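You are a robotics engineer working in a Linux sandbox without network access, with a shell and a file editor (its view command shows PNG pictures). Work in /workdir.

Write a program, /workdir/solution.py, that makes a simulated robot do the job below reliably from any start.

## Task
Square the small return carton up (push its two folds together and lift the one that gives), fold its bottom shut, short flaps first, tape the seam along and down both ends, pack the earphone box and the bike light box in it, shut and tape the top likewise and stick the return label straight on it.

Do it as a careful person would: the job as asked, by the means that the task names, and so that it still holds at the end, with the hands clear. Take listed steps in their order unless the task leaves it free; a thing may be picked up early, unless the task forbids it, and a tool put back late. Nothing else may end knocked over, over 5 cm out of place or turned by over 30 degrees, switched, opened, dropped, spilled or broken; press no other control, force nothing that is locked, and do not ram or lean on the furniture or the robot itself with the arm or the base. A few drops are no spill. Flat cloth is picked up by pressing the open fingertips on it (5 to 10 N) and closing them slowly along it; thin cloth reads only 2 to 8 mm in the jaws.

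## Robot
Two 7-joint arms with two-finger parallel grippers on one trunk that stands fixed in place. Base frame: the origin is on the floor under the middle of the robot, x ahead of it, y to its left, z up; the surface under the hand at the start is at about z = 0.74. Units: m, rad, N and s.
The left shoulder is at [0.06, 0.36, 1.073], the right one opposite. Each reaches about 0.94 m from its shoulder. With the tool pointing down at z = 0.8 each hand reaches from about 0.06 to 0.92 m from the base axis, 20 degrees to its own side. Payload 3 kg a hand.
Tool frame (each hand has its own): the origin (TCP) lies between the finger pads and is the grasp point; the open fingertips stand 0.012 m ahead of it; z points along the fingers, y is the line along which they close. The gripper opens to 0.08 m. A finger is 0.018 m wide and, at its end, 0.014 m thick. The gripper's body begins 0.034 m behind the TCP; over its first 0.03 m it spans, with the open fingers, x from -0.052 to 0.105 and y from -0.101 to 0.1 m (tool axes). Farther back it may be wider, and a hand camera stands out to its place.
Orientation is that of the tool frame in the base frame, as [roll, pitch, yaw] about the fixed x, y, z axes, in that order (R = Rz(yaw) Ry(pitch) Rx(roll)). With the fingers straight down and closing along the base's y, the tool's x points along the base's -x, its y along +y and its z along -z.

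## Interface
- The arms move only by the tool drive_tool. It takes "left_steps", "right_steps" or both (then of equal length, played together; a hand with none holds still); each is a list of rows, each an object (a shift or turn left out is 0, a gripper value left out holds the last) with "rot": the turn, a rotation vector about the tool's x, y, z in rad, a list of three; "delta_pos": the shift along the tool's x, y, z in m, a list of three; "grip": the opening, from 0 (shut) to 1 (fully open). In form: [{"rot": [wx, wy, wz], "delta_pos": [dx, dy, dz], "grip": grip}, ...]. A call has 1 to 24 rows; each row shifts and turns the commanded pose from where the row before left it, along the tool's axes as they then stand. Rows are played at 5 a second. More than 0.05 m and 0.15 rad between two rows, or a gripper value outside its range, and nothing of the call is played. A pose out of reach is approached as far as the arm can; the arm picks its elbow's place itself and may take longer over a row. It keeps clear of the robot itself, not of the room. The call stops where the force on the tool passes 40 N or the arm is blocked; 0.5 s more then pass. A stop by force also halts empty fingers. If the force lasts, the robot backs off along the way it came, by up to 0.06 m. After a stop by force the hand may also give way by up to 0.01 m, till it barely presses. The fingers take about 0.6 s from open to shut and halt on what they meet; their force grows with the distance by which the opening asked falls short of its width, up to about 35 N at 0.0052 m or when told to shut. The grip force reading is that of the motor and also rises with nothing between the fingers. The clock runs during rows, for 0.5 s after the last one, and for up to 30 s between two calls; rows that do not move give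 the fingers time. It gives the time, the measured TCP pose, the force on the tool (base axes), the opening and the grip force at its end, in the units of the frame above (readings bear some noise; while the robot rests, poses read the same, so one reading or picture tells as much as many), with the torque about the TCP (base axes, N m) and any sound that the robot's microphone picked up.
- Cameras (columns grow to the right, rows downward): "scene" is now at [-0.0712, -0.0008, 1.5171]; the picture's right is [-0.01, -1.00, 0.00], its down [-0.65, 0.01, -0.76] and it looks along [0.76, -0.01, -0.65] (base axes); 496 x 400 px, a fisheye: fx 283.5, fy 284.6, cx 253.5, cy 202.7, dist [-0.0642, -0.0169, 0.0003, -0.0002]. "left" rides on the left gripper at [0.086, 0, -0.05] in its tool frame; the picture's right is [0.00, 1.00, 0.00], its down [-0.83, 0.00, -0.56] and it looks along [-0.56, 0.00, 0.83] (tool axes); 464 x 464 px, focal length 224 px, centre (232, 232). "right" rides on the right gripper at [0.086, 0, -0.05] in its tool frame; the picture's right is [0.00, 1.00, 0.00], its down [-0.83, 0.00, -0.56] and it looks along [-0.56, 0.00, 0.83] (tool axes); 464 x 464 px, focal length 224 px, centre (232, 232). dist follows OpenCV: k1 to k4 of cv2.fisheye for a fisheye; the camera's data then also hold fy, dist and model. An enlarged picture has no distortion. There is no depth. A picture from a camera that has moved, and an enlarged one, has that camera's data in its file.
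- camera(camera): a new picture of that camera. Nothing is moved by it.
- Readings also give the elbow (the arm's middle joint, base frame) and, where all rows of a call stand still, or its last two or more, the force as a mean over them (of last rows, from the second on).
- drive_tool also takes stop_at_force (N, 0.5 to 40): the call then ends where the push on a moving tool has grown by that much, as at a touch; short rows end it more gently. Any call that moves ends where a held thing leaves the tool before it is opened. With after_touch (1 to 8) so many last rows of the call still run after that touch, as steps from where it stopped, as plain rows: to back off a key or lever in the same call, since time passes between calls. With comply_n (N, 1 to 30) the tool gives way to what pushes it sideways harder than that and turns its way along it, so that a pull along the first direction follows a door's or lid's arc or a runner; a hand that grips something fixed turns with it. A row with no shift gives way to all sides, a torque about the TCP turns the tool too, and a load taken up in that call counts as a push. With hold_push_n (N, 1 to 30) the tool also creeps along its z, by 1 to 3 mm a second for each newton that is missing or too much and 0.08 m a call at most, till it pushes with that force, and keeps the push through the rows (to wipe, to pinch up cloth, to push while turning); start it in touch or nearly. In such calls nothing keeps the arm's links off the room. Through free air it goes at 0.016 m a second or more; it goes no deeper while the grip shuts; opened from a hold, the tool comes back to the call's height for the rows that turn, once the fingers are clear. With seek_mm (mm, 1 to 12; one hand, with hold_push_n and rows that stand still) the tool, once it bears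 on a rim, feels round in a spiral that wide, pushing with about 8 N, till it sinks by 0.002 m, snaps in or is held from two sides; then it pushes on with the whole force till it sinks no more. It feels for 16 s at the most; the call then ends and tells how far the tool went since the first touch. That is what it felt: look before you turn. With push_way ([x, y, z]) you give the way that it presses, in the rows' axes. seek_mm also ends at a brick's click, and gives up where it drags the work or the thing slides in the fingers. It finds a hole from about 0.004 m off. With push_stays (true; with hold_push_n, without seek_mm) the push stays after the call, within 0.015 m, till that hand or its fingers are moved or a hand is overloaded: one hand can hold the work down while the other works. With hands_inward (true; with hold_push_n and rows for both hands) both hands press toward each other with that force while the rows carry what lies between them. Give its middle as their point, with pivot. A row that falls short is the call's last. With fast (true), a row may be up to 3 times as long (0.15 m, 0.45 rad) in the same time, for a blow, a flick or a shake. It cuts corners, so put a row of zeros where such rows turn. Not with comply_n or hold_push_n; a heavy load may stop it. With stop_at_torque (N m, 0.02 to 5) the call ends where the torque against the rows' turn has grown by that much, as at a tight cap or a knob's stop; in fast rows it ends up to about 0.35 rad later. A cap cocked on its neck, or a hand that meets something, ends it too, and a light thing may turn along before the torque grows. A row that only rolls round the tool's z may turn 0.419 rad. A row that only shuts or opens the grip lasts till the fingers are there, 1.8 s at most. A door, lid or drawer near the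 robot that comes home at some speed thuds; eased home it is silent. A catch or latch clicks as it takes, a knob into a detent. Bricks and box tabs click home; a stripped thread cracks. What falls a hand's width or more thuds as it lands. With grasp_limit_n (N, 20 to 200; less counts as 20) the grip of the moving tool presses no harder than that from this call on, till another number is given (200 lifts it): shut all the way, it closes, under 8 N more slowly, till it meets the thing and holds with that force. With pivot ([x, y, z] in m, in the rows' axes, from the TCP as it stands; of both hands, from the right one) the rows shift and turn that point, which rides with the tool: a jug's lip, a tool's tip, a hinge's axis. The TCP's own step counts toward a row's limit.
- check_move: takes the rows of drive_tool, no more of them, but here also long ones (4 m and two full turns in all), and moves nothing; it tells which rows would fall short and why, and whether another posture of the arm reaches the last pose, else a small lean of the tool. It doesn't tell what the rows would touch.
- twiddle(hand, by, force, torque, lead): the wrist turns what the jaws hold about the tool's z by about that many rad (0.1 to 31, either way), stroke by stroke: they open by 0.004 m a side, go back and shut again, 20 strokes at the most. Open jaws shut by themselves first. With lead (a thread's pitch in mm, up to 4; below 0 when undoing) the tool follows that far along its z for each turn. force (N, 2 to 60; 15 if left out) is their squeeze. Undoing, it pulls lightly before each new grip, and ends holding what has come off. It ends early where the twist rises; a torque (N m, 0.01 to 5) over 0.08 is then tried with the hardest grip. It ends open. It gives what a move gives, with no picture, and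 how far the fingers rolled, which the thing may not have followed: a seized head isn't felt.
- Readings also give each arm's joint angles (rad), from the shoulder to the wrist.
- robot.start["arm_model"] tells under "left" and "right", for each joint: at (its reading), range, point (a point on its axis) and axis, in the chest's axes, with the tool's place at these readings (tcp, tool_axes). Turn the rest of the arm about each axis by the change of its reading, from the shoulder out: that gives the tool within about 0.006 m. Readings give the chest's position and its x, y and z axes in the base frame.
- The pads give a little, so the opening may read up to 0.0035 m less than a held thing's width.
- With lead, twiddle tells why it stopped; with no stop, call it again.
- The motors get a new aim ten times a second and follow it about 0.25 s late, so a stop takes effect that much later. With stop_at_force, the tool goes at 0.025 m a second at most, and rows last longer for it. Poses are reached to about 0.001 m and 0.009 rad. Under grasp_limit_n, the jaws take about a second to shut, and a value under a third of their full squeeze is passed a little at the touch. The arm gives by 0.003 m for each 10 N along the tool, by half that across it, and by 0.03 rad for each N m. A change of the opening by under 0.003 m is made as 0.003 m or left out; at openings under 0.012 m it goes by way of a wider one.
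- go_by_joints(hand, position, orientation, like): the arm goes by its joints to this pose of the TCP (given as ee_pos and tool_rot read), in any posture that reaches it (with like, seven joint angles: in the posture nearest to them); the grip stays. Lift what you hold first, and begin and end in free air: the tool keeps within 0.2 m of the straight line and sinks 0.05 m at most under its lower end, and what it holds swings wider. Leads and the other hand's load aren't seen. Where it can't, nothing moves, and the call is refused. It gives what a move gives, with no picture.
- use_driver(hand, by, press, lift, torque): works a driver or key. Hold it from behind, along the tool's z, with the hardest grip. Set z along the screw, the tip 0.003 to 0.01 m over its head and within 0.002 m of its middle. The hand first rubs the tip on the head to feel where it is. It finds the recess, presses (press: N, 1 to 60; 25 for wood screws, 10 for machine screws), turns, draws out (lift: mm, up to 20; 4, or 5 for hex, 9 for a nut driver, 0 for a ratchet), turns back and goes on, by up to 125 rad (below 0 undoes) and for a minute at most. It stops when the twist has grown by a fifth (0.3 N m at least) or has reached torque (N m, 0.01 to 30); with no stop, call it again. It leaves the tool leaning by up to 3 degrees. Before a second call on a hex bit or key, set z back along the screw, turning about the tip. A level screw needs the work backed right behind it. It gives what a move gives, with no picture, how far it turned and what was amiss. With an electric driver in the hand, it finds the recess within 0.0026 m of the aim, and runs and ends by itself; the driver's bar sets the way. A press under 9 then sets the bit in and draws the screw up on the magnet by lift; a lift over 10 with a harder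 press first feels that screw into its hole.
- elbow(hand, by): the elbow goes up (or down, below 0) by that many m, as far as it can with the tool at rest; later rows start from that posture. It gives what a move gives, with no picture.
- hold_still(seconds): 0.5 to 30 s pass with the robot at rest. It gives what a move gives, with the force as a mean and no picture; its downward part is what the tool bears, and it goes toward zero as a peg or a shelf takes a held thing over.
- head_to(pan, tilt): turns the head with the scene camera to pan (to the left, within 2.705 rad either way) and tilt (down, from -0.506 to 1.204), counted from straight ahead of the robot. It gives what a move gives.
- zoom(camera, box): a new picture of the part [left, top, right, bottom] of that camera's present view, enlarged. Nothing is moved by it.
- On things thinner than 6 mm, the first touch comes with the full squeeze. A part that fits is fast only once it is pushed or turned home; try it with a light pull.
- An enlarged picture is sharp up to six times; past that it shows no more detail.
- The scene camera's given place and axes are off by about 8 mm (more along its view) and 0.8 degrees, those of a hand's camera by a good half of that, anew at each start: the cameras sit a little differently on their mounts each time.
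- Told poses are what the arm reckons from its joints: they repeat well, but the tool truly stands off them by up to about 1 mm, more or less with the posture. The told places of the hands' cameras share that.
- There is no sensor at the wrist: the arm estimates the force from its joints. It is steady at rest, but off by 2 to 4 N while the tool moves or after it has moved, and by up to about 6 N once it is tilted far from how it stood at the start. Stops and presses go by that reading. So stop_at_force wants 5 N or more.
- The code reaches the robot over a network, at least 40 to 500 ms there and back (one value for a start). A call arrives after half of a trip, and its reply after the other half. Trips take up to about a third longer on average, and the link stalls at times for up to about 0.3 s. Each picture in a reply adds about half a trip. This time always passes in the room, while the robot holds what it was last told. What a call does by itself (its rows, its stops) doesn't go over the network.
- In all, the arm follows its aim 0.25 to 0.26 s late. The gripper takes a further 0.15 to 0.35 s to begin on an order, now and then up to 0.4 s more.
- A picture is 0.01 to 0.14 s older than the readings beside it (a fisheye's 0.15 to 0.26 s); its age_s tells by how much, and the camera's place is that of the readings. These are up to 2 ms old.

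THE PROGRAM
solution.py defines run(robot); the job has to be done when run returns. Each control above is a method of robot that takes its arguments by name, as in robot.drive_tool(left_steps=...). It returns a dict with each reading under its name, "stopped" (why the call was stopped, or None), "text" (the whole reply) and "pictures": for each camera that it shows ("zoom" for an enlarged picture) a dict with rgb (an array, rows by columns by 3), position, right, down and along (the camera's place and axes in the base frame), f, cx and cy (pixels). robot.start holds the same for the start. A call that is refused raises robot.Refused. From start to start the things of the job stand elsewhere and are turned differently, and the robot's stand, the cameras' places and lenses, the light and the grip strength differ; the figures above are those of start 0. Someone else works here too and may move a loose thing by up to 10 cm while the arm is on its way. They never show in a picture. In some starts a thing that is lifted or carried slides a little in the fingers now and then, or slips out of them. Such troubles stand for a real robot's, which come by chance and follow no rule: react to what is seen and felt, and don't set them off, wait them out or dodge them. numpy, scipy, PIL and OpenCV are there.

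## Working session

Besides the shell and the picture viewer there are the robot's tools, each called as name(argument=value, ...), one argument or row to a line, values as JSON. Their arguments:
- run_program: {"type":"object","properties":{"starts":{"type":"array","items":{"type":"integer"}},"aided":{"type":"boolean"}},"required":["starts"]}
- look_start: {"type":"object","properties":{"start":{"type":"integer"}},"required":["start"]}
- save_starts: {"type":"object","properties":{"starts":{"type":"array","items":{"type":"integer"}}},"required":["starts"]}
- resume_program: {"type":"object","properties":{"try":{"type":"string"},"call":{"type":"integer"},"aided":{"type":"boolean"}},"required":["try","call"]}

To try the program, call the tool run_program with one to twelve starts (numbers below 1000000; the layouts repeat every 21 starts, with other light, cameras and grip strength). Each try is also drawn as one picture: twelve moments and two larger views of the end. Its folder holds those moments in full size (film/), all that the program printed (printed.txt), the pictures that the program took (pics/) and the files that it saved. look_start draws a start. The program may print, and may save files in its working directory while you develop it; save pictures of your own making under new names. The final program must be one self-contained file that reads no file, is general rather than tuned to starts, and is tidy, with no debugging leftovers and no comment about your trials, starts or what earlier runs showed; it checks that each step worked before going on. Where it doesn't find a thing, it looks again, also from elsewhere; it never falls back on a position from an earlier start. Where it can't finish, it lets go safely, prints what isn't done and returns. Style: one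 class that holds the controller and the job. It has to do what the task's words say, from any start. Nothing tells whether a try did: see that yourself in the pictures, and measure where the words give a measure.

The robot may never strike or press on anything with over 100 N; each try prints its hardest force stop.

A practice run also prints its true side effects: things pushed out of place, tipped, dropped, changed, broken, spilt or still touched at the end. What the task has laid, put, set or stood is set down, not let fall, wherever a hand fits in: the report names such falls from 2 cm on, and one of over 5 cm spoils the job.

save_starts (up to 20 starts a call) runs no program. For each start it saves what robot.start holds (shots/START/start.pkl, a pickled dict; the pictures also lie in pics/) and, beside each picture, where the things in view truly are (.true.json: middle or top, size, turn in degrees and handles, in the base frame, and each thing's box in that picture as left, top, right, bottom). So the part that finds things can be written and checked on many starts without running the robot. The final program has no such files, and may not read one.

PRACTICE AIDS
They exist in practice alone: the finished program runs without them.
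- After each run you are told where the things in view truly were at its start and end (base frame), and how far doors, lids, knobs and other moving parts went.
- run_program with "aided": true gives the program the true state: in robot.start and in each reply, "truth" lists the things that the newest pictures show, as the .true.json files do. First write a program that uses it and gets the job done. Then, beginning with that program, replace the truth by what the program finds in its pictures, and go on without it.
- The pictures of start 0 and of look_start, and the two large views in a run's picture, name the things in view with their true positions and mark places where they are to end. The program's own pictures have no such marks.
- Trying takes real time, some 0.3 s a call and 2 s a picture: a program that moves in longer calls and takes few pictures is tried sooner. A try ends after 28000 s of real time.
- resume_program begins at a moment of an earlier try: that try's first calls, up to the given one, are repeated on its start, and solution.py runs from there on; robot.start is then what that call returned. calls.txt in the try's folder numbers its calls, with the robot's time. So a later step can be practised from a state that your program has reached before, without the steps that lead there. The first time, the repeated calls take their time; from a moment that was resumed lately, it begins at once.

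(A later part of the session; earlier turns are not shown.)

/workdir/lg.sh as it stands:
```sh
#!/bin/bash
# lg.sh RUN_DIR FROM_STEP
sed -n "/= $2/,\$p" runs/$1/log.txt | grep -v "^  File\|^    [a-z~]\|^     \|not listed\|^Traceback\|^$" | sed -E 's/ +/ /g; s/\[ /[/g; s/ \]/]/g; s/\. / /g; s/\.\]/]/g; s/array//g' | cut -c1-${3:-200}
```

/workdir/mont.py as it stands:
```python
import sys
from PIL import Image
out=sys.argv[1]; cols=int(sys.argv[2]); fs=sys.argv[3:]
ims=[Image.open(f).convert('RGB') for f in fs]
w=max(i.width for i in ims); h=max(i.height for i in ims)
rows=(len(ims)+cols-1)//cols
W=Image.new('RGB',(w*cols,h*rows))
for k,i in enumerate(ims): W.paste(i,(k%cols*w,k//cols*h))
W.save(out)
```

run_program(
  starts=[3,4,13],
  aided=true,
)

```text
start 3: the program ran to its end; ended at 684 s after 374 calls; force stops 0; side effects: rt carton front top is still touched; rt gun is still touched; picture: runs/057_start3/film.png
truly, at the start (base frame, m): earphone box middle [0.612, 0.407, 0.757], turned 27.0 degrees; small return carton inside top [0.653, 0.105, 0.818], turned -90.0 degrees; bike light box middle [0.892, 0.083, 0.76], turned -93.0 degrees; return label middle [0.738, -0.425, 0.815], turned -90.0 degrees; red tape gun middle [0.719, -0.262, 0.769], turned 0.0 degrees; small return carton back bottom flap middle [0.609, -0.045, 0.751], turned to 0.0 degrees (shut 90.0, open 0.0); small return carton back wall middle [0.695, -0.045, 0.751], turned to 178.0 degrees (shut 90.0, open 0.0); small return carton left bottom flap middle [0.613, 0.14, 0.748], turned to 0.0 degrees (shut 90.0, open 0.0); small return carton back top flap middle [0.781, -0.045, 0.751], turned to 0.0 degrees (shut 90.0, open 0.0); small return carton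 front bottom flap middle [0.609, 0.105, 0.742], turned to 0.0 degrees (shut 90.0, open 0.0); label feeder middle [0.771, -0.425, 0.777], turned -90.0 degrees; small return carton left wall middle [0.695, 0.14, 0.748], turned to 2.0 degrees (shut 90.0, open 0.0); small return carton left top flap middle [0.777, 0.14, 0.748], turned to 0.0 degrees (shut 90.0, open 0.0); small return carton front top flap middle [0.781, 0.105, 0.742], turned to 0.0 degrees (shut 90.0, open 0.0)
truly, at the end (base frame, m): small return carton middle [0.665, 0.074, 0.79], turned -19.0 degrees; earphone box middle [0.644, 0.002, 0.76], turned -18.0 degrees; small return carton inside top [0.64, 0.002, 0.748], turned -19.0 degrees; bike light box middle [0.642, 0.002, 0.797], turned -18.0 degrees; return label middle [0.738, -0.425, 0.815], turned -90.0 degrees; small return carton front top flap middle [0.653, 0.038, 0.838], turned to 90.3 degrees (shut 90.0, open 0.0); red tape gun middle [0.383, 0.092, 0.815], turned -20.0 degrees; small return carton front bottom flap middle [0.653, 0.038, 0.742], turned to 90.0 degrees (shut 90.0, open 0.0); small return carton right top flap middle [0.712, -0.025, 0.834], turned to 90.0 degrees (shut 90.0, open 0.0); small return carton right bottom flap middle [0.712, -0.025, 0.745], turned to 89.7 degrees (shut 90.0, open 0.0); small return carton back top flap middle [0.633, -0.037, 0.838], turned to 90.2 degrees (shut 90.0, open 0.0); small return carton left top flap middle [0.574, 0.026, 0.834], turned to 90.0 degrees (shut 90.0, open 0.0); small return carton back bottom flap middle [0.633, -0.037, 0.742], turned to 90.0 degrees (shut 90.0, open 0.0); small return carton left bottom flap middle [0.574, 0.026, 0.745], turned to 89.7 degrees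 (shut 90.0, open 0.0); small return carton back wall middle [0.621, -0.073, 0.79], turned to 92.2 degrees (shut 90.0, open 0.0); small return carton left wall middle [0.537, 0.037, 0.79], turned to 87.8 degrees (shut 90.0, open 0.0)
truly, parts that move: small return carton back bottom flap turns from 90 (shut) to 0 (open) degrees: 0 at the start, -2.3 to 90.3 on the way, 90 at the end; small return carton back wall turns from 90 (shut) to 0 (open) degrees: 178 at the start, 45 to 178 on the way, 92.2 at the end; small return carton left bottom flap turns from 90 (shut) to 0 (open) degrees: 0 at the start, -0.8 to 122.5 on the way, 89.7 at the end; small return carton back top flap turns from 90 (shut) to 0 (open) degrees: 0 at the start, -52.4 to 90.3 on the way, 90.2 at the end; small return carton front bottom flap turns from 90 (shut) to 0 (open) degrees: 0 at the start, -1.7 to 90.3 on the way, 90 at the end; small return carton left wall turns from 90 (shut) to 0 (open) degrees: 2 at the start, 2 to 135 on the way, 87.8 at the end; small return carton left top flap turns from 90 (shut) to 0 (open) degrees: 0 at the start, -0.2 to 112.5 on the way, 90 at the end; small return carton front top flap turns from 90 (shut) to 0 (open) degrees: 0 at the start, -52.5 to 90.3 on the way, 90.3 at the end
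once more, because: stopped in row 15 (left hand): the held thing left the tool; the commanded pose is now the measured one
FAILED in tape2 Trouble('the tape does not take on the near end')

start 4: the program ran to its end; ended at 313 s after 176 calls; force stops 0; side effects: rt carton front bottom is still touched; rt gun is still touched; picture: runs/057_start4/film.png
truly, at the start (base frame, m): small return carton middle [0.655, 0.216, 0.742], turned -69.0 degrees; earphone box middle [0.607, 0.414, 0.757], turned -32.0 degrees; small return carton inside top [0.615, 0.2, 0.818], turned -69.0 degrees; bike light box middle [0.798, 0.469, 0.76], turned -116.0 degrees; return label middle [0.718, -0.36, 0.815], turned -64.0 degrees; small return carton back bottom flap middle [0.629, 0.045, 0.751], turned to 0.0 degrees (shut 90.0, open 0.0); small return carton right bottom flap middle [0.646, 0.013, 0.744], turned to -0.0 degrees (shut 90.0, open 0.0); small return carton back wall middle [0.709, 0.076, 0.751], turned to 178.0 degrees (shut 90.0, open 0.0); red tape gun middle [0.738, -0.129, 0.769], turned -5.0 degrees; small return carton front bottom flap middle [0.574, 0.184, 0.742], turned to 0.0 degrees (shut 90.0, open 0.0); small return carton left bottom flap middle [0.565, 0.218, 0.748], turned to 0.0 degrees (shut 90.0, open 0.0); small return carton left wall middle [0.642, 0.248, 0.748], turned to 2.0 degrees (shut 90.0, open 0.0); small return carton back top flap middle [0.79, 0.108, 0.751], turned to 0.0 degrees (shut 90.0, open 0.0); label feeder middle [0.748, -0.346, 0.777], turned -64.0 degrees; small return carton left top flap middle [0.719, 0.278, 0.748], turned to 0.0 degrees (shut 90.0, open 0.0)
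truly, at the end (base frame, m): earphone box middle [0.63, 0.521, 0.757], turned 0.0 degrees; small return carton inside top [0.639, 0.077, 0.906], turned 171.0 degrees; bike light box middle [0.76, 0.521, 0.76], turned -180.0 degrees; return label middle [0.718, -0.36, 0.815], turned -64.0 degrees; small return carton front bottom flap middle [0.645, 0.115, 0.912], turned to 90.3 degrees (shut 90.0, open 0.0); red tape gun middle [0.367, 0.135, 0.889], turned -11.0 degrees; small return carton left bottom flap middle [0.71, 0.067, 0.908], turned to 90.0 degrees (shut 90.0, open 0.0); small return carton front top flap middle [0.65, 0.151, 0.778], turned to 2.7 degrees (shut 90.0, open 0.0); small return carton left wall middle [0.747, 0.06, 0.864], turned to 88.3 degrees (shut 90.0, open 0.0); small return carton back bottom flap middle [0.629, 0.04, 0.912], turned to 90.2 degrees (shut 90.0, open 0.0); small return carton right bottom flap middle [0.564, 0.088, 0.908], turned to 90.0 degrees (shut 90.0, open 0.0); small return carton left top flap middle [0.747, 0.06, 0.781], turned to -0.0 degrees (shut 90.0, open 0.0); small return carton right wall middle [0.526, 0.094, 0.864], turned to 88.3 degrees (shut 90.0, open 0.0); small return carton back wall middle [0.623, 0.002, 0.864], turned to 91.7 degrees (shut 90.0, open 0.0); small return carton right top flap middle [0.526, 0.095, 0.782], turned to 0.0 degrees (shut 90.0, open 0.0); small return carton back top flap middle [0.623, 0.002, 0.778], turned to 0.5 degrees (shut 90.0, open 0.0)
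truly, parts that move: small return carton back bottom flap turns from 90 (shut) to 0 (open) degrees: 0 at the start, -2.2 to 90.3 on the way, 90.2 at the end; small return carton right bottom flap turns from 90 (shut) to 0 (open) degrees: -0 at the start, -0 to 120.4 on the way, 90 at the end; small return carton back wall turns from 90 (shut) to 0 (open) degrees: 178 at the start, 45 to 178 on the way, 91.7 at the end; small return carton front bottom flap turns from 90 (shut) to 0 (open) degrees: 0 at the start, 0 to 90.3 on the way, 90.3 at the end; small return carton left bottom flap turns from 90 (shut) to 0 (open) degrees: 0 at the start, 0 to 118.2 on the way, 90 at the end; small return carton left wall turns from 90 (shut) to 0 (open) degrees: 2 at the start, 2 to 135 on the way, 88.3 at the end; small return carton back top flap turns from 90 (shut) to 0 (open) degrees: 0 at the start, -0.3 to 1.4 on the way, 0.5 at the end; small return carton left top flap turns from 90 (shut) to 0 (open) degrees: 0 at the start, 0 to 0 on the way, -0 at the end
FAILED in tape1 Trouble('the tape does not take on the near end')

start 13: the program ran to its end; ended at 247 s after 142 calls; force stops 0; side effects: rt carton back bottom is still touched; rt carton front bottom is still touched; picture: runs/057_start13/film.png
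truly, at the start (base frame, m): earphone box middle [0.706, 0.36, 0.757], turned -84.0 degrees; small return carton inside top [0.644, 0.176, 0.818], turned -95.0 degrees; bike light box middle [0.847, 0.348, 0.76], turned 47.0 degrees; return label middle [0.693, -0.391, 0.815], turned -73.0 degrees; small return carton right wall middle [0.67, -0.013, 0.744], turned to 2.0 degrees (shut 90.0, open 0.0); small return carton right bottom flap middle [0.588, -0.005, 0.744], turned to -0.0 degrees (shut 90.0, open 0.0); small return carton back wall middle [0.673, 0.023, 0.751], turned to 178.0 degrees (shut 90.0, open 0.0); small return carton back bottom flap middle [0.587, 0.03, 0.751], turned to 0.0 degrees (shut 90.0, open 0.0); small return carton back top flap middle [0.759, 0.015, 0.751], turned to 0.0 degrees (shut 90.0, open 0.0); label feeder middle [0.725, -0.381, 0.777], turned -73.0 degrees; red tape gun middle [0.878, -0.22, 0.769], turned 1.0 degrees; small return carton left bottom flap middle [0.607, 0.214, 0.748], turned to 0.0 degrees (shut 90.0, open 0.0); small return carton front bottom flap middle [0.6, 0.179, 0.742], turned to 0.0 degrees (shut 90.0, open 0.0); small return carton left wall middle [0.689, 0.207, 0.748], turned to 2.0 degrees (shut 90.0, open 0.0); small return carton front top flap middle [0.772, 0.165, 0.742], turned to 0.0 degrees (shut 90.0, open 0.0)
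truly, at the end (base frame, m): earphone box middle [0.63, 0.445, 0.757], turned 0.0 degrees; small return carton inside top [0.641, -0.006, 0.906], turned 162.0 degrees; bike light box middle [0.76, 0.445, 0.76], turned 0.0 degrees; return label middle [0.693, -0.391, 0.815], turned -73.0 degrees; small return carton right bottom flap middle [0.568, 0.017, 0.909], turned to 89.5 degrees (shut 90.0, open 0.0); small return carton back bottom flap middle [0.623, -0.041, 0.918], turned to 81.0 degrees (shut 90.0, open 0.0); small return carton front bottom flap middle [0.653, 0.031, 0.918], turned to 81.6 degrees (shut 90.0, open 0.0); small return carton right wall middle [0.532, 0.03, 0.864], turned to 87.7 degrees (shut 90.0, open 0.0); small return carton back wall middle [0.611, -0.077, 0.864], turned to 92.3 degrees (shut 90.0, open 0.0); small return carton left bottom flap middle [0.708, -0.027, 0.909], turned to 89.5 degrees (shut 90.0, open 0.0); red tape gun middle [0.717, -0.177, 0.769], turned -24.0 degrees; small return carton back top flap middle [0.611, -0.077, 0.778], turned to 0.5 degrees (shut 90.0, open 0.0); small return carton left wall middle [0.744, -0.041, 0.864], turned to 87.7 degrees (shut 90.0, open 0.0); small return carton right top flap middle [0.532, 0.03, 0.782], turned to 0.0 degrees (shut 90.0, open 0.0); small return carton front top flap middle [0.665, 0.066, 0.778], turned to 1.1 degrees (shut 90.0, open 0.0); small return carton left top flap middle [0.744, -0.041, 0.782], turned to 0.0 degrees (shut 90.0, open 0.0)
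truly, parts that move: small return carton right wall turns from 90 (shut) to 0 (open) degrees: 2 at the start, 2 to 135 on the way, 87.7 at the end; small return carton right bottom flap turns from 90 (shut) to 0 (open) degrees: -0 at the start, -0 to 118.2 on the way, 89.5 at the end; small return carton back wall turns from 90 (shut) to 0 (open) degrees: 178 at the start, 45 to 178 on the way, 92.3 at the end; small return carton back bottom flap turns from 90 (shut) to 0 (open) degrees: 0 at the start, -2.1 to 88 on the way, 81 at the end; small return carton back top flap turns from 90 (shut) to 0 (open) degrees: 0 at the start, -0.3 to 0.6 on the way, 0.5 at the end; small return carton left bottom flap turns from 90 (shut) to 0 (open) degrees: 0 at the start, -0.1 to 122.3 on the way, 89.5 at the end; small return carton front bottom flap turns from 90 (shut) to 0 (open) degrees: 0 at the start, -0.3 to 88.1 on the way, 81.6 at the end; small return carton left wall turns from 90 (shut) to 0 (open) degrees: 2 at the start, 2 to 135 on the way, 87.7 at the end
FAILED in tape1 Trouble('stopped in row 14 (right hand): the held thing left the tool; the commanded pose is now the measured one')
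```

```bash
cd /workdir; ./lg.sh 057_start3 tape1 210 | grep -v "press 0"
```

```text
===== tape1 call 135 clock 229.7
carton [0.6425 0.002 0] -17.4 moved [-1.4 -0.4]
[242 #142] gun: l e[0.8 -0.6 6.9] F[0 -0 15] w78.8 r e[1.5 -0.4 1.3] F[0 0 1] w21.8 T[-0.15 0.3 -0.15] | bb=90 fb=90 lb=89.7 lw=87.4 rb=89.7 | d[-0.1 -0.4] 0.0 in[0.646, 0.001, 0.906]
[250 #146] raised: l e[0.8 -0.6 6.9] F[-0 0 15] w78.8 r e[-0 -0.9 0.5] F[-1 1 -5] w21.8 T[-0.13 0.48 -0.14] | bb=90 fb=90 lb=89.7 lw=87.4 rb=89.7 | d[0.1 -0.5] 0.0 in[0.646, 0.001, 0.906]
[253 #148] over: l e[0.8 -0.7 6.9] F[-1 0 16] w78.8 r e[-0.4 0.6 1.5] F[1 -2 -5] w21.8 T[0.28 0.6 0.13] | bb=90 fb=90 lb=89.7 lw=87.4 rb=89.7 | d[0.1 -0.5] 0.0 in[0.646, 0.001, 0.906]
[261 #153] roll [0.124 -0.044 6] 0.0107 5.7 heard: rip: l e[0.8 -0.8 6.9] F[-1 0 17] w78.8 r e[2.9 -1.3 0.9] F[5 -3 -7] w21.8 T[-0.25 0.65 -1.06]
[263 #154] roll [0.124 -0.026 6] 0.0107 5.6 heard: rip: l e[0.8 -0.8 6.9] F[-1 0 17] w78.8 r e[3 -1.5 1.3] F[5 -3 -6] w21.8 T[-0.16 0.54 -1.05]
[265 #155] roll [0.124 -0.008 6] 0.0106 4.4 heard: rip: l e[0.8 -0.8 6.9] F[-2 0 17] w78.8 r e[2.6 -1.6 1.2] F[7 -2 -8] w22.2 T[0.06 0.85 -0.81]
[275 #161] roll [0.08 0.014 -4] 0.0051 8.4 heard: rip: l e[0.8 -0.8 6.7] F[-0 0 16] w78.8 r e[-0.3 0.9 3.4] F[2 -4 3] w21.8 T[0.1 0.55 0.4]
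[277 #162] roll [0.055 0.014 -8] 0.0050 7.4 heard: rip: l e[0.8 -0.9 6.7] F[-0 0 16] w78.8 r e[-0.5 0.7 3.6] F[3 -3 2] w21.8 T[0.35 0.81 0.36]
[277 #162] far part: l e[0.8 -0.9 6.7] F[-0 0 16] w78.8 r e[-0.5 0.7 3.6] F[3 -3 2] w21.8 T[0.35 0.81 0.36] | bb=90.3 fb=90.3 lb=90 lw=87.4 rb=90 | d[0.1 -0.5] 0.0 in[0.646, 0.0, 0.906]
[284 #166] steadied: l e[0.2 -0.5 6.6] F[-4 1 21] w80.0 r e[-0.9 0.8 3.4] F[1 -2 3] w21.8 T[0.34 0.73 0.18] | bb=90.3 fb=90.3 lb=90 lw=87.4 rb=90 | d[0.1 -0.5] 0.0 in[0.646, 0.001, 0.906]
[289 #169] roll [0.023 0.014 -3.707] 0.0051 8.2 heard: rip: l e[0.3 -0 6.6] F[-4 2 21] w80.0 r e[0.2 0.6 3.7] F[2 -2 3] w21.8 T[0.35 0.91 0.14]
[292 #170] roll [-0.009 0.014 0.587] 0.0051 8.7 heard: rip, rip: l e[0.3 0.1 6.6] F[-4 2 21] w80.0 r e[0.6 0.7 3.4] F[2 -3 4] w21.8 T[0.13 0.7 0.07]
[295 #171] roll [-0.042 0.014 4.88] 0.0049 8.2 heard: rip, rip: l e[0.3 0.1 6.6] F[-4 2 20] w80.0 r e[0 0.9 3.3] F[2 -3 3] w21.8 T[0 0.72 0.11]
[298 #172] roll [-0.074 0.014 6] 0.0048 9.1 heard: rip, rip: l e[0.4 0.1 6.5] F[-4 2 20] w80.0 r e[-0.2 0.4 3.4] F[2 -4 4] w21.8 T[-0.14 0.85 -0.15]
[301 #173] roll [-0.106 0.014 6] 0.0046 11.4 heard: rip: l e[0.4 0.1 6.5] F[-4 2 20] w80.0 r e[0.1 1 3] F[4 -3 6] w21.8 T[0.22 0.57 -0.19]
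[301 #173] top: l e[0.4 0.1 6.5] F[-4 2 20] w80.0 r e[0.1 1 3] F[4 -3 6] w21.8 T[0.22 0.57 -0.19] | bb=90.3 fb=90.3 lb=90 lw=87.4 rb=90 | d[0.4 0.4] 0.0 in[0.646, 0.001, 0.906]
[321 #178] round: l e[0.6 0.2 6.5] F[-4 2 21] w80.0 r e[0.4 -0 -2.2] F[-0 -3 -5] w21.8 T[-0.61 -0.11 0.04] | bb=90.2 fb=90.3 lb=90 lw=87.4 rb=90 | d[0.3 0.6] 0.0 in[0.646, 0.001, 0.906]
[325 #181] roll [-0.124 -0.025 104] 0.0037 3.8 heard: rip: l e[1.1 0.5 6.4] F[-0 2 20] w80.0 r e[-1.6 -0.6 -2.1] F[-4 -3 -3] w21.8 T[-0.41 -0.03 -0.04]
[327 #182] roll [-0.124 -0.042 104] 0.0044 5.8 heard: rip: l e[1.4 0.5 6.4] F[1 2 19] w80.0 r e[-1.7 -0.5 -2.1] F[-6 -4 -4] w21.8 T[-0.46 -0.05 0.07]
[330 #183] near end : l e[1.5 0.5 6.4] F[1 2 19] w80.0 r e[-1.8 -0.4 -2.1] F[-5 -3 -5] w21.8 T[-0.62 0.02 -0.04] | bb=90.2 fb=90.3 lb=90 lw=87.4 rb=90 | d[3.2 -0.1] 1.1 in[0.648, 0.0, 0.906]
[336 #186] away heard: snap: l e[1.5 0.8 6.4] F[0 2 19] w80.0 r e[-0.8 -0 -0.7] F[-0 -2 -7] w21.8 T[-0.21 0.94 -0.02] | bb=90.2 fb=90.3 lb=90 lw=87.4 rb=90 | d[3 0.4] 1.1 in[0.648, 0.001, 0.906]
[353 #193] gun back: l e[-0.1 0.6 -0.9] F[-0 1 1] w80.0 r e[2 -0 1.4] F[3 1 -2] w21.8 T[0.05 0.63 -0.08] | bb=90.2 fb=90.3 lb=90 lw=87.4 rb=90 | d[1.6 -0.1] 1.1 in[0.648, 0.001, 0.906][([0.63, 0.445, 0.757], 0.
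elbow -0.4211 [([-0.27, -0.39, 0.35, 2.22, 0.13, 1.29, 0.02]), ([0.31, -0.37, -0.15, 2.22, -0.05, 1.28, 0.18])]
===== turn call 200 clock 362.5
carton [0.6445 0.0015 0] -16.3 moved [2.1 0.1]
[371 #204] clamped: l e[0.6 5.9 -0.6] F[-0 11 3] w80.0 r e[1.9 -4.3 -0.3] F[-0 -9 1] w80.0 | bb=90.2 fb=90.3 lb=90 lw=87.4 rb=90 | d[0.8 0.8] -0.0 in[0.649, 0.001, 0.906]
[374 #207] lifted: l e[0.4 6 -1] F[-1 10 2] w80.0 r e[1.2 -4.4 -1.6] F[1 -9 -4] w80.0 | bb=90.2 fb=90.3 lb=90 lw=87.4 rb=90 | d[-3.6 -2] -1.8 in[0.644, -0.001, 0.966]
[379 #209] half turned: l e[1.5 6.4 -1.1] F[-1 12 3] w80.0 r e[1.6 -4.5 -1.4] F[1 -12 -3] w80.0 | bb=90.2 fb=90.3 lb=90 lw=87.4 rb=90 | d[-1.9 -1.6] 16.3 in[0.682, -0.013, 0.92]
[384 #212] turned: l e[2 6 -1.6] F[-0 11 3] w80.0 r e[2.6 -4.4 -1.8] F[-1 -10 -2] w80.0 | bb=90.2 fb=90.3 lb=90 lw=87.4 rb=90 | d[-1.9 -2] -1.3 in[0.639, 0.001, 0.881]
[388 #215] set down: l e[1.7 6 -0.3] F[1 11 3] w80.0 r e[2.4 -4.6 -0.9] F[-0 -11 2] w80.0 | bb=90.2 fb=90.2 lb=89.9 lw=87.4 rb=89.9 | d[-2 -1.9] -1.3 in[0.639, 0.001, 0.748]
elbow -0.383 [([-0.09, -0.37, 0.2 , 2.22, 0.08, 1.28, 0.07]), ([0.31, -0.37, -0.15, 2.22, -0.06, 1.28, 0.18])]
===== spread call 222 clock 398.7
carton [0.6406 -0 0] -17.5 moved [0.6 0.2]
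[407 #226] spread: l e[0.7 -0.8 2.2] F[-1 -2 6] w49.9 r e[0.2 1.5 2] F[0 6 5] w49.9 | bb=90.2 bt=-51.9 fb=90.2 ft=-52.1 lb=89.9 lw=87.4 rb=89.9 | d[0.3 0.4] 0.0 in[0.638, 0.001, 0.748]
elbow -0.3809 [([-0.1 , -0.37, 0.2 , 2.22, 0.08, 1.29, 0.07]), ([0.3 , -0.36, -0.14, 2.22, -0.05, 1.28, 0.18])]
===== pack call 234 clock 423.2
carton [0.6403 0.0003 0] -17.5 moved [-0.4 0.2]
[440 #242] entering: l e[1.1 1.9 -1.4] F[-0 0 -1] w52.6 r e[0.5 0.9 -1] F[0 -0 1] w49.9 | bb=90.2 bt=-28.6 fb=90.2 ft=-28.7 lb=89.9 lw=87.4 rb=89.9 | d[0.7 0.2] 0.0 in[0.638, 0.001, 0.748]
[444 #244] inside: l e[1.3 1.7 -1.4] F[-1 0 -1] w52.6 r e[0.5 0.8 -0.9] F[-0 0 1] w49.9 | bb=90.2 bt=-28.6 fb=90.2 ft=-28.7 lb=89.9 lw=87.4 rb=89.9 | d[0.7 0.2] 0.0 in[0.638, 0.001, 0.748][([0.642, 0.001, 0.763
[448 #248] packed: l e[1.3 0.4 -0.7] F[0 1 -0] w74.5 r e[0.6 0.9 -1] F[1 1 1] w49.9 | bb=90.2 bt=-28.6 fb=90.2 ft=-28.7 lb=89.9 lw=87.4 rb=89.9 | d[0.7 0.2] 0.0 in[0.638, 0.001, 0.748][([0.642, 0.002, 0.761], -
carton [0.641 0.0003 0] -17.5 moved [0.7 0.2]
 !! 256 heard: thud
 !! 256 stopped in row 15 (left hand): the held thing left the tool; the commanded pose is now the measured one
carton [0.6403 0.0003 0] -17.5 moved [-0.7 -0.2]
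[485 #267] entering: l e[0.7 -1.1 -0.6] F[-0 0 -2] w44.9 r e[0.3 -0.3 -0.2] F[0 0 0] w49.9 | bb=90.2 bt=-28.6 fb=90.2 ft=-28.7 lb=89.9 lw=87.4 rb=89.9 | d[0.7 0.2] 0.0 in[0.638, 0.001, 0.748]
[488 #269] inside: l e[-0.5 -1 -0] F[-0 1 -1] w44.9 r e[0.3 -0.3 -0.1] F[-1 -0 0] w49.9 | bb=90.2 bt=-28.6 fb=90.2 ft=-28.7 lb=89.9 lw=87.4 rb=89.9 | d[0.7 0.2] 0.0 in[0.638, 0.001, 0.748][([0.642, 0.002, 0.761
[492 #273] packed: l e[0.6 -0.7 -0.7] F[-1 0 -0] w74.9 r e[0.4 -0.3 -0.2] F[-1 1 1] w49.9 | bb=90.2 bt=-28.6 fb=90.2 ft=-28.7 lb=89.9 lw=87.4 rb=89.9 | d[0.7 0.2] 0.0 in[0.638, 0.001, 0.748][([0.642, 0.002, 0.7
elbow -0.3811 [([0.12, -0.36, 0.01, 2.22, 0.01, 1.28, 0.13]), ([0.29, -0.36, -0.14, 2.22, -0.05, 1.28, 0.18])]
===== short2 call 276 clock 496.6
carton [0.6403 0.0003 0] -17.5 moved [0 -0]
[504 #280] trued: l e[0.2 -0.8 -0.1] F[-0 1 1] w2.7 r e[-0.5 -0.3 1.4] F[0 0 -1] w2.7 | bb=90.1 bt=-28.6 fb=90.2 ft=-28.7 lb=89.9 lw=87.4 rb=89.9 | d[0.2 1.8] -1.1 in[0.638, 0.003, 0.748]
[508 #283] beside: l e[0.7 -0.9 0.6] F[0 0 1] w11.7 r e[-0.3 -0.5 0.9] F[1 0 -1] w11.7 | bb=90.1 bt=-28.6 fb=90.2 ft=-28.7 lb=89.9 lw=87.4 rb=89.9 | d[0.2 1.8] -1.1 in[0.638, 0.003, 0.748]
[512 #285] short flaps pushed: l e[0 -1.4 -0.2] F[-5 2 2] w79.2 r e[1.5 -2.3 2.1] F[6 -1 3] w79.2 | bb=90.1 bt=-28.6 fb=90.2 ft=-28.7 lb=89.9 lt=44 lw=87.4 rb=89.9 rt=40.6 | d[-0.6 1.1] -1.1 in[0.637, 0.003, 0.
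[515 #287] short flaps level: l e[3.7 -1.6 3.3] F[4 2 5] w80.0 r e[-2.3 0.2 3.8] F[-5 -0 8] w80.0 | bb=90.1 bt=-28.6 fb=90.2 ft=-28.7 lb=89.9 lt=83.9 lw=87.4 rb=89.9 rt=85.7 | d[-0.6 1.1] -1.1 in[0.637, 0.003, 
[517 #289] short flaps in: l e[3.1 -1.6 3.8] F[2 2 8] w80.0 r e[-1.4 0.2 5.3] F[-3 1 8] w80.0 | bb=90.1 bt=-28.6 fb=90.2 ft=-28.7 lb=89.9 lt=110.4 lw=87.4 rb=89.9 rt=114.8 | d[-0.6 1.1] -1.1 in[0.637, 0.003, 0.
[524 #291] short flaps held: l e[2.8 -1.6 3.4] F[3 1 7] w80.0 r e[-0.9 0.3 4.7] F[-2 2 7] w80.0 | bb=90.1 bt=-28.6 fb=90.1 ft=-28.7 lb=89.8 lt=112.5 lw=87.4 rb=89.8 rt=117 | d[-0.6 1.1] -1.1 in[0.637, 0.003, 0.
[527 #294] short flaps free: l e[1.3 -0.7 -0.7] F[0 0 -0] w79.6 r e[-1 -0.4 0.1] F[-0 -0 -2] w80.0 | bb=90.1 bt=-28.6 fb=90.1 ft=-28.7 lb=89.8 lt=66.4 lw=87.4 rb=89.8 rt=69.2 | d[-0.6 1.1] -1.1 in[0.637, 0.003,
elbow -0.3802 [([0.26, -0.36, -0.11, 2.22, -0.03, 1.28, 0.17]), ([0.27, -0.37, -0.12, 2.22, -0.04, 1.28, 0.17])]
===== long2 call 297 clock 532.1
carton [0.6394 0.0016 0] -18.6 moved [-1.2 1]
[544 #303] holding: l e[1.1 -0.8 0.4] F[-1 1 4] w79.6 r e[-0.2 -0.2 0.3] F[-0 -5 4] w2.7 | bb=90.1 bt=-27.7 fb=90.1 ft=-28.7 lb=89.8 lt=88 lw=87.4 rb=89.8 rt=87.9 | d[0.5 0.3] 0.0 in[0.637, 0.003, 0.748]
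[549 #305] rolled: l e[1.1 -0.9 0.2] F[-0 2 3] w79.6 r e[0.2 -0.4 0.5] F[2 -4 3] w2.7 | bb=90.1 bt=42 fb=90.1 ft=-28.7 lb=89.8 lt=88.8 lw=87.4 rb=89.8 rt=88.7 | d[0.6 0.2] 0.0 in[0.637, 0.002, 0.748]
[561 #311] swept: l e[1.9 -2.5 4.4] F[-1 0 8] w79.6 r e[-0.5 -0.3 -0.1] F[-1 -8 2] w2.7 | bb=90 bt=63.1 fb=90 ft=56.6 lb=89.7 lt=88.8 lw=87.8 rb=89.7 rt=89 | d[0.6 -0.6] -0.5 in[0.637, 0.001, 0.749]
[566 #315] straddled: l e[3.1 -3.2 9.7] F[-2 -0 16] w78.8 r e[0 0 0.4] F[3 -3 1] w11.7 | bb=90 bt=81.1 fb=90 ft=83.6 lb=89.7 lt=89.5 lw=87.8 rb=89.7 rt=89.5 | d[-0.2 -0.7] -1.3 in[0.636, 0.002, 0.748]
elbow -0.3779 [([0.43, 0.6 , 0.14, 1.69, -0.1 , 0.87, 0.29]), ([0.2 , -0.22, -0.07, 2.38, -0.02, 0.99, 0.14])]
===== tape2 call 321 clock 576.9
carton [0.639 0.0015 0] -19.9 moved [-0.4 -0.3]
[588 #328] gun: l e[2.6 -1.6 5.8] F[-3 1 13] w78.8 r e[0.2 -1.2 -1] F[0 2 1] w21.8 T[0.17 -0.12 -0.07] | bb=90 bt=88.8 fb=90 ft=89.8 lb=89.7 lt=89.7 lw=87.8 rb=89.7 rt=89.7 | d[0 0] 0.0 in[0.636, 0.002, 0.748]
[596 #332] raised: l e[2.6 -1.6 5.8] F[-3 1 13] w78.8 r e[0.4 -1.7 -0.6] F[1 -1 -6] w21.8 T[-0.19 0.63 -0.2] | bb=90 bt=88.8 fb=90 ft=89.8 lb=89.7 lt=89.7 lw=87.8 rb=89.7 rt=89.7 | d[0 0] 0.0 in[0.636, 0.002, 0
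[600 #334] over: l e[2.7 -1.6 5.8] F[-3 0 13] w78.8 r e[0.2 -0.9 -0.5] F[1 -3 -5] w21.8 T[0.16 0.58 0.14] | bb=90 bt=88.9 fb=90 ft=89.9 lb=89.7 lt=89.7 lw=87.8 rb=89.7 rt=89.7 | d[0 0] 0.0 in[0.636, 0.002, 0.74
[608 #339] roll [0.124 -0.044 6] 0.0110 4.1 heard: rip, snap, rip: l e[2.7 -1.6 5.8] F[-3 1 13] w78.8 r e[3.1 -2 -0.3] F[4 -3 -8] w22.2 T[-0.14 0.98 -0.98]
[610 #340] roll [0.124 -0.026 6] 0.0123 4.1 heard: rip: l e[2.7 -1.6 5.8] F[-3 1 13] w78.8 r e[2.8 -2.1 0.3] F[7 -2 -7] w22.2 T[0.18 0.91 -0.98]
[612 #341] roll [0.124 -0.008 6] 0.0136 5.0 heard: rip: l e[2.6 -1.6 5.8] F[-3 1 13] w78.8 r e[2.8 -1.3 0.1] F[7 -4 -7] w22.2 T[0.13 0.9 -1.16]
[620 #346] roll [0.08 0.014 -4] 0.0028 8.7 heard: rip: l e[2.7 -1.9 5.3] F[-2 0 11] w79.2 r e[0.3 -0.4 2.4] F[2 -3 4] w21.8 T[-0.04 0.46 0.04]
[622 #347] roll [0.055 0.014 -8] 0.0026 8.4 heard: rip: l e[2.7 -1.9 5.3] F[-2 0 11] w79.2 r e[0.9 -1.5 2.3] F[2 -3 3] w21.8 T[0.12 0.4 0.24]
[622 #347] far part: l e[2.7 -1.9 5.3] F[-2 0 11] w79.2 r e[0.9 -1.5 2.3] F[2 -3 3] w21.8 T[0.12 0.4 0.24] | bb=90 bt=90.3 fb=90 ft=90.3 lb=89.7 lt=90 lw=87.8 rb=89.7 rt=90 | d[0 0] 0.0 in[0.636, 0.002, 0.748]
[629 #351] steadied: l e[1.3 -2.2 4.5] F[-6 1 17] w80.0 r e[0.6 -1.1 2.2] F[2 -2 2] w21.8 T[0.32 0.57 0.17] | bb=90 bt=90.3 fb=90 ft=90.3 lb=89.7 lt=90 lw=87.8 rb=89.7 rt=90 | d[0 0] 0.0 in[0.636, 0.002, 0.748]
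[634 #354] roll [0.023 0.014 -3.707] 0.0025 6.8 heard: rip, rip: l e[1.3 -2.3 4.5] F[-5 1 17] w80.0 r e[1 -0.8 2.1] F[3 -3 2] w21.8 T[0.27 0.75 0.27]
[637 #355] roll [-0.009 0.014 0.587] 0.0028 7.2 heard: rip, rip: l e[1.4 -2.2 4.5] F[-5 1 17] w80.0 r e[0.8 -1 2.6] F[4 -3 2] w21.8 T[0.33 0.99 0.15]
[641 #356] roll [-0.042 0.014 4.88] 0.0030 7.1 heard: rip: l e[1.4 -2.2 4.5] F[-5 1 17] w80.0 r e[1.4 -1.1 2.4] F[2 -3 2] w21.8 T[0.04 0.85 -0.07]
[643 #357] roll [-0.074 0.014 6] 0.0033 9.6 heard: rip: l e[1.4 -2.2 4.5] F[-5 1 17] w80.0 r e[0.9 -0.8 2.8] F[3 -3 5] w21.8 T[0.17 0.88 -0.05]
[646 #358] roll [-0.106 0.014 6] 0.0028 10.6 heard: rip: l e[1.4 -2.2 4.5] F[-5 1 17] w80.0 r e[0.5 -0.5 2.4] F[4 -3 6] w21.8 T[0.29 0.49 0.01]
[646 #358] top: l e[1.4 -2.2 4.5] F[-5 1 17] w80.0 r e[0.5 -0.5 2.4] F[4 -3 6] w21.8 T[0.29 0.49 0.01] | bb=90 bt=90.3 fb=90 ft=90.3 lb=89.7 lt=90 lw=87.8 rb=89.7 rt=90 | d[0 0] 0.0 in[0.636, 0.002, 0.748]
[667 #363] round: l e[1.6 -2.2 4.5] F[-5 1 17] w80.0 r e[-0 -0.2 0] F[1 -3 -4] w21.8 T[-0.59 0.16 0.18] | bb=90 bt=90.3 fb=90 ft=90.3 lb=89.7 lt=90 lw=87.8 rb=89.7 rt=90 | d[0 0] 0.0 in[0.636, 0.002, 0.748]
[671 #366] roll [-0.124 -0.025 104] 0.0022 4.9 heard: rip: l e[3.2 -1.6 4.8] F[1 1 16] w80.0 r e[-3.6 -0.6 -0.3] F[-4 -2 -5] w21.8 T[-0.73 0.22 -0.18]
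[673 #367] roll [-0.124 -0.042 104] 0.0026 7.3 : l e[3.2 -1.6 4.8] F[1 1 16] w80.0 r e[-3.8 -0.8 0] F[-6 -4 -4] w21.8 T[-0.73 -0.18 -0.06]
[678 #370] roll [-0.124 -0.042 104] 0.0046 9.0 : l e[3.9 -1.7 4.9] F[3 1 15] w80.0 r e[-4.9 -0.9 0.8] F[-8 -5 -3] w21.8 T[-0.71 0.33 -0.28]
[684 #373] roll [-0.124 -0.042 104] 0.0066 10.0 : l e[4.3 -1 4.8] F[5 1 15] w80.0 r e[-5.8 -1 1] F[-9 -1 -3] w21.8 T[-0.71 0.06 -0.34]
<run_path>.Trouble: the tape does not take on the near end
[684 #373] failed: l e[4.3 -1 4.8] F[5 1 15] w80.0 r e[-5.8 -1 1] F[-9 -1 -3] w21.8 T[-0.71 0.06 -0.34] | bb=90 bt=90.2 fb=90 ft=90.3 lb=89.7 lt=90 lw=87.8 rb=89.7 rt=90 | d[4.1 0.4] 1.3 in[0.64, 0.002, 0.748]
```

```bash
cd /workdir && ./lg.sh 057_start4 tape1 200 | tail -16; ./lg.sh 057_start13 long1 200; grep "right_finger_force" runs/057_start3/text.txt | tail -1
```

```text
[265 #154] roll [-0.009 0.014 0.587] 0.0019 9.0 heard: rip: l e[1 0.9 6.2] F[-6 -2 19] w80.1 r e[-0.4 1 4] F[2 -2 6] w22.1 T[0.26 0.07 0.14]
[268 #155] roll [-0.042 0.014 4.88] 0.0017 8.8 heard: rip, rip: l e[1 0.9 6.2] F[-6 -2 19] w80.1 r e[-1.2 1.4 3.8] F[1 -3 5] w22.1 T[-0.12 0.21 0.03]
[270 #156] roll [-0.074 0.014 6] 0.0015 10.6 heard: rip: l e[1 0.9 6.2] F[-6 -2 19] w80.1 r e[-1.1 1.4 3.7] F[2 -4 7] w22.1 T[0.27 -0.11 0.04]
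[273 #157] roll [-0.106 0.014 6] 0.0008 6.7 heard: rip: l e[1 0.9 6.2] F[-6 -2 19] w80.1 r e[-1.3 0.9 3.3] F[2 -3 3] w22.1 T[0.21 0.14 -0.11]
[273 #157] top: l e[1 0.9 6.2] F[-6 -2 19] w80.1 r e[-1.3 0.9 3.3] F[2 -3 3] w22.1 T[0.21 0.14 -0.11] | bb=90.3 fb=90.3 lb=90 lw=88.3 rb=90 | d[0 -0.1] 0.0 in[0.634, 0.078, 0.906]
[293 #162] round: l e[1.2 0.9 6.2] F[-6 -2 19] w80.1 r e[-2.1 0.3 -0.6] F[-1 -2 -4] w22.1 T[-0.04 0 0.12] | bb=90.3 fb=90.3 lb=90 lw=88.3 rb=90 | d[0.3 -0.1] 0.0 in[0.634, 0.078, 0.906]
[295 #164] press 0.0012 5.4: l e[1.8 0.9 6.2] F[-3 -1 18] w80.1 r e[-4.2 0.4 -0.4] F[-6 -2 -3] w22.1 T[0.07 -0.19 -0.01]
[296 #165] press 0.0016 5.4: l e[1.8 0.9 6.2] F[-3 -1 18] w80.1 r e[-4.6 0.4 -0.4] F[-6 -2 -3] w22.1 T[0.07 -0.18 -0]
[298 #166] press 0.0021 5.2: l e[1.9 0.9 6.2] F[-3 -1 18] w80.1 r e[-5 0.3 -0.4] F[-6 -2 -3] w22.1 T[0.07 -0.19 -0.01]
[299 #167] press 0.0026 6.6: l e[2 1 6.2] F[-2 -2 18] w80.1 r e[-5.1 0.4 0] F[-7 -2 -3] w22.1 T[0.1 -0.29 0.08]
[301 #168] roll [-0.124 -0.025 104] 0.0026 3.9 heard: rip: l e[2.3 0.9 6.2] F[-1 -2 18] w80.1 r e[-4.4 0.3 -0.6] F[-5 -3 -3] w22.1 T[0.06 0.12 -0.01]
[303 #169] roll [-0.124 -0.042 104] 0.0032 6.9 : l e[2.3 0.9 6.2] F[-1 -2 18] w80.1 r e[-4.9 0.3 -0.4] F[-7 -2 -3] w22.1 T[-0.08 -0.16 -0.14]
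[308 #172] roll [-0.124 -0.042 104] 0.0052 6.4 : l e[2.8 1.4 6.1] F[1 -1 19] w80.1 r e[-5.5 -0 0.2] F[-7 -2 -3] w22.1 T[-0.02 0.03 0.02]
[313 #175] roll [-0.124 -0.042 104] 0.0072 7.7 : l e[3.7 1.8 6.2] F[3 -1 18] w80.1 r e[-6.1 -0.2 0.5] F[-8 -5 -2] w22.1 T[-0 0.21 -0.12]
<run_path>.Trouble: the tape does not take on the near end
[313 #175] failed: l e[3.7 1.8 6.2] F[3 -1 18] w80.1 r e[-6.1 -0.2 0.5] F[-8 -5 -2] w22.1 T[-0 0.21 -0.12] | bb=90.2 fb=90.3 ft=2.7 lb=90 lw=88.3 rb=90 | d[5.4 -0.5] 2.4 in[0.639, 0.077, 0.906]
===== long1 call 108 clock 187.2
carton [0.6405 -0.0045 0] -16.3 moved [-2.2 -4.4]
[200 #114] holding: l e[-0.3 -0.5 1.8] F[-2 2 1] w80.1 r e[0.4 -0.1 0.3] F[-2 1 -0] w3.3 | lb=87 lw=87.5 rb=87.4 | d[-0.1 0.5] -0.0 in[0.644, -0.005, 0.906]
[203 #116] rolled: l e[-0.2 -0.5 1.6] F[-1 3 1] w80.1 r e[0.6 -0.2 0.9] F[-2 -1 2] w3.3 | bb=42.5 lb=87.7 lw=87.7 rb=88.4 | d[0.1 0.5] -0.0 in[0.644, -0.004, 0.907]
[214 #122] swept: l e[0.8 -1.6 5.7] F[1 -1 11] w80.1 r e[1.1 -0.1 0.2] F[1 -2 -1] w3.3 | bb=63.9 fb=56.3 lb=88.7 lw=88 rb=88.9 | d[0.7 -1] -1.3 in[0.643, -0.006, 0.907]
[220 #126] straddled: l e[1.4 -2.7 10.8] F[1 -1 18] w79.0 r e[0.4 -0.2 0.3] F[-1 -1 -2] w12.8 | bb=81.5 fb=81.9 lb=89.5 lw=87.8 rb=89.5 | d[-1.7 -2.1] -2.4 in[0.641, -0.007, 0.906]
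elbow -0.378 [([0.19, 0.54, 0.45, 1.63, -0.26, 1.03, 0.43]), ([0.21, -0.22, -0.08, 2.38, -0.02, 0.99, 0.15])]
===== tape1 call 132 clock 229.8
carton [0.638 -0.005 0] -18.1 moved [-2.3 -1.2]
[243 #139] gun: l e[1.1 -1.3 7.4] F[-1 0 13] w79.2 r e[-0.8 1.5 1.3] F[-1 0 -1] w22.0 T[0.13 -0.09 0.01] | bb=88 fb=88.1 lb=89.6 lw=87.7 rb=89.6 | d[-0.2 -0.1] 0.0 in[0.641, -0.006, 0.906]
 !! 141 stopped in row 14 (right hand): the held thing left the tool; the commanded pose is now the measured one
()
<run_path>.Trouble: stopped in row 14 (right hand): the held thing left the tool; the commanded pose is now the measured one
[247 #141] failed: l e[1.3 -1.4 11.3] F[-3 -2 9] w80.1 r e[0 0 0] F[-2 1 0] w0.0 | bb=81 fb=81.6 lb=89.5 lw=87.7 rb=89.5 | d[0.1 -0.2] 0.0 in[0.641, -0.006, 0.906]
right_finger_force: 41.9
```

```bash
cd /workdir && ls runs/057_start3/ runs/057_start4; python3 mont.py tmp/m.png 4 runs/057_start3/v0*.png; grep -n "heard" runs/057_start3/text.txt | tail -22 | cut -c1-100; grep -h "^heard" runs/053_start4/text.txt | tail
```

```text
runs/057_start3/:
after_long1.pkl
after_long2.pkl
after_pack.pkl
after_prepare.pkl
after_short1.pkl
after_short2.pkl
after_spread.pkl
after_square.pkl
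after_stand.pkl
after_survey.pkl
after_tape1.pkl
after_turn.pkl
calls.txt
film
film.png
log.txt
pics
printed.txt
solution.py
text.txt
v01_gun .png
v02_clam.png
v03_half.png
v04_set .png
v05_spre.png
v06_insi.png
v07_insi.png

runs/057_start4:
after_long1.pkl
after_prepare.pkl
after_short1.pkl
after_square.pkl
after_stand.pkl
after_survey.pkl
calls.txt
film
film.png
log.txt
pics
printed.txt
solution.py
text.txt
2918:heard: rip, rip
2943:heard: rip, rip
2968:heard: rip
3087:heard: rip
3112:heard: rip
3137:heard: rip
3208:heard: snap
4330:heard: thud
5705:heard: rip
5754:heard: rip, snap, rip
5779:heard: rip
5804:heard: rip
5827:heard: rip
5922:heard: rip
5947:heard: rip
6068:heard: rip, rip
6093:heard: rip, rip
6118:heard: rip
6143:heard: rip
6168:heard: rip
6287:heard: rip
6312:heard: rip
heard: rip, rip
heard: rip
heard: rip, rip
heard: rip
heard: rip
heard: rip
heard: rip
heard: rip
heard: rip
heard: snap
```

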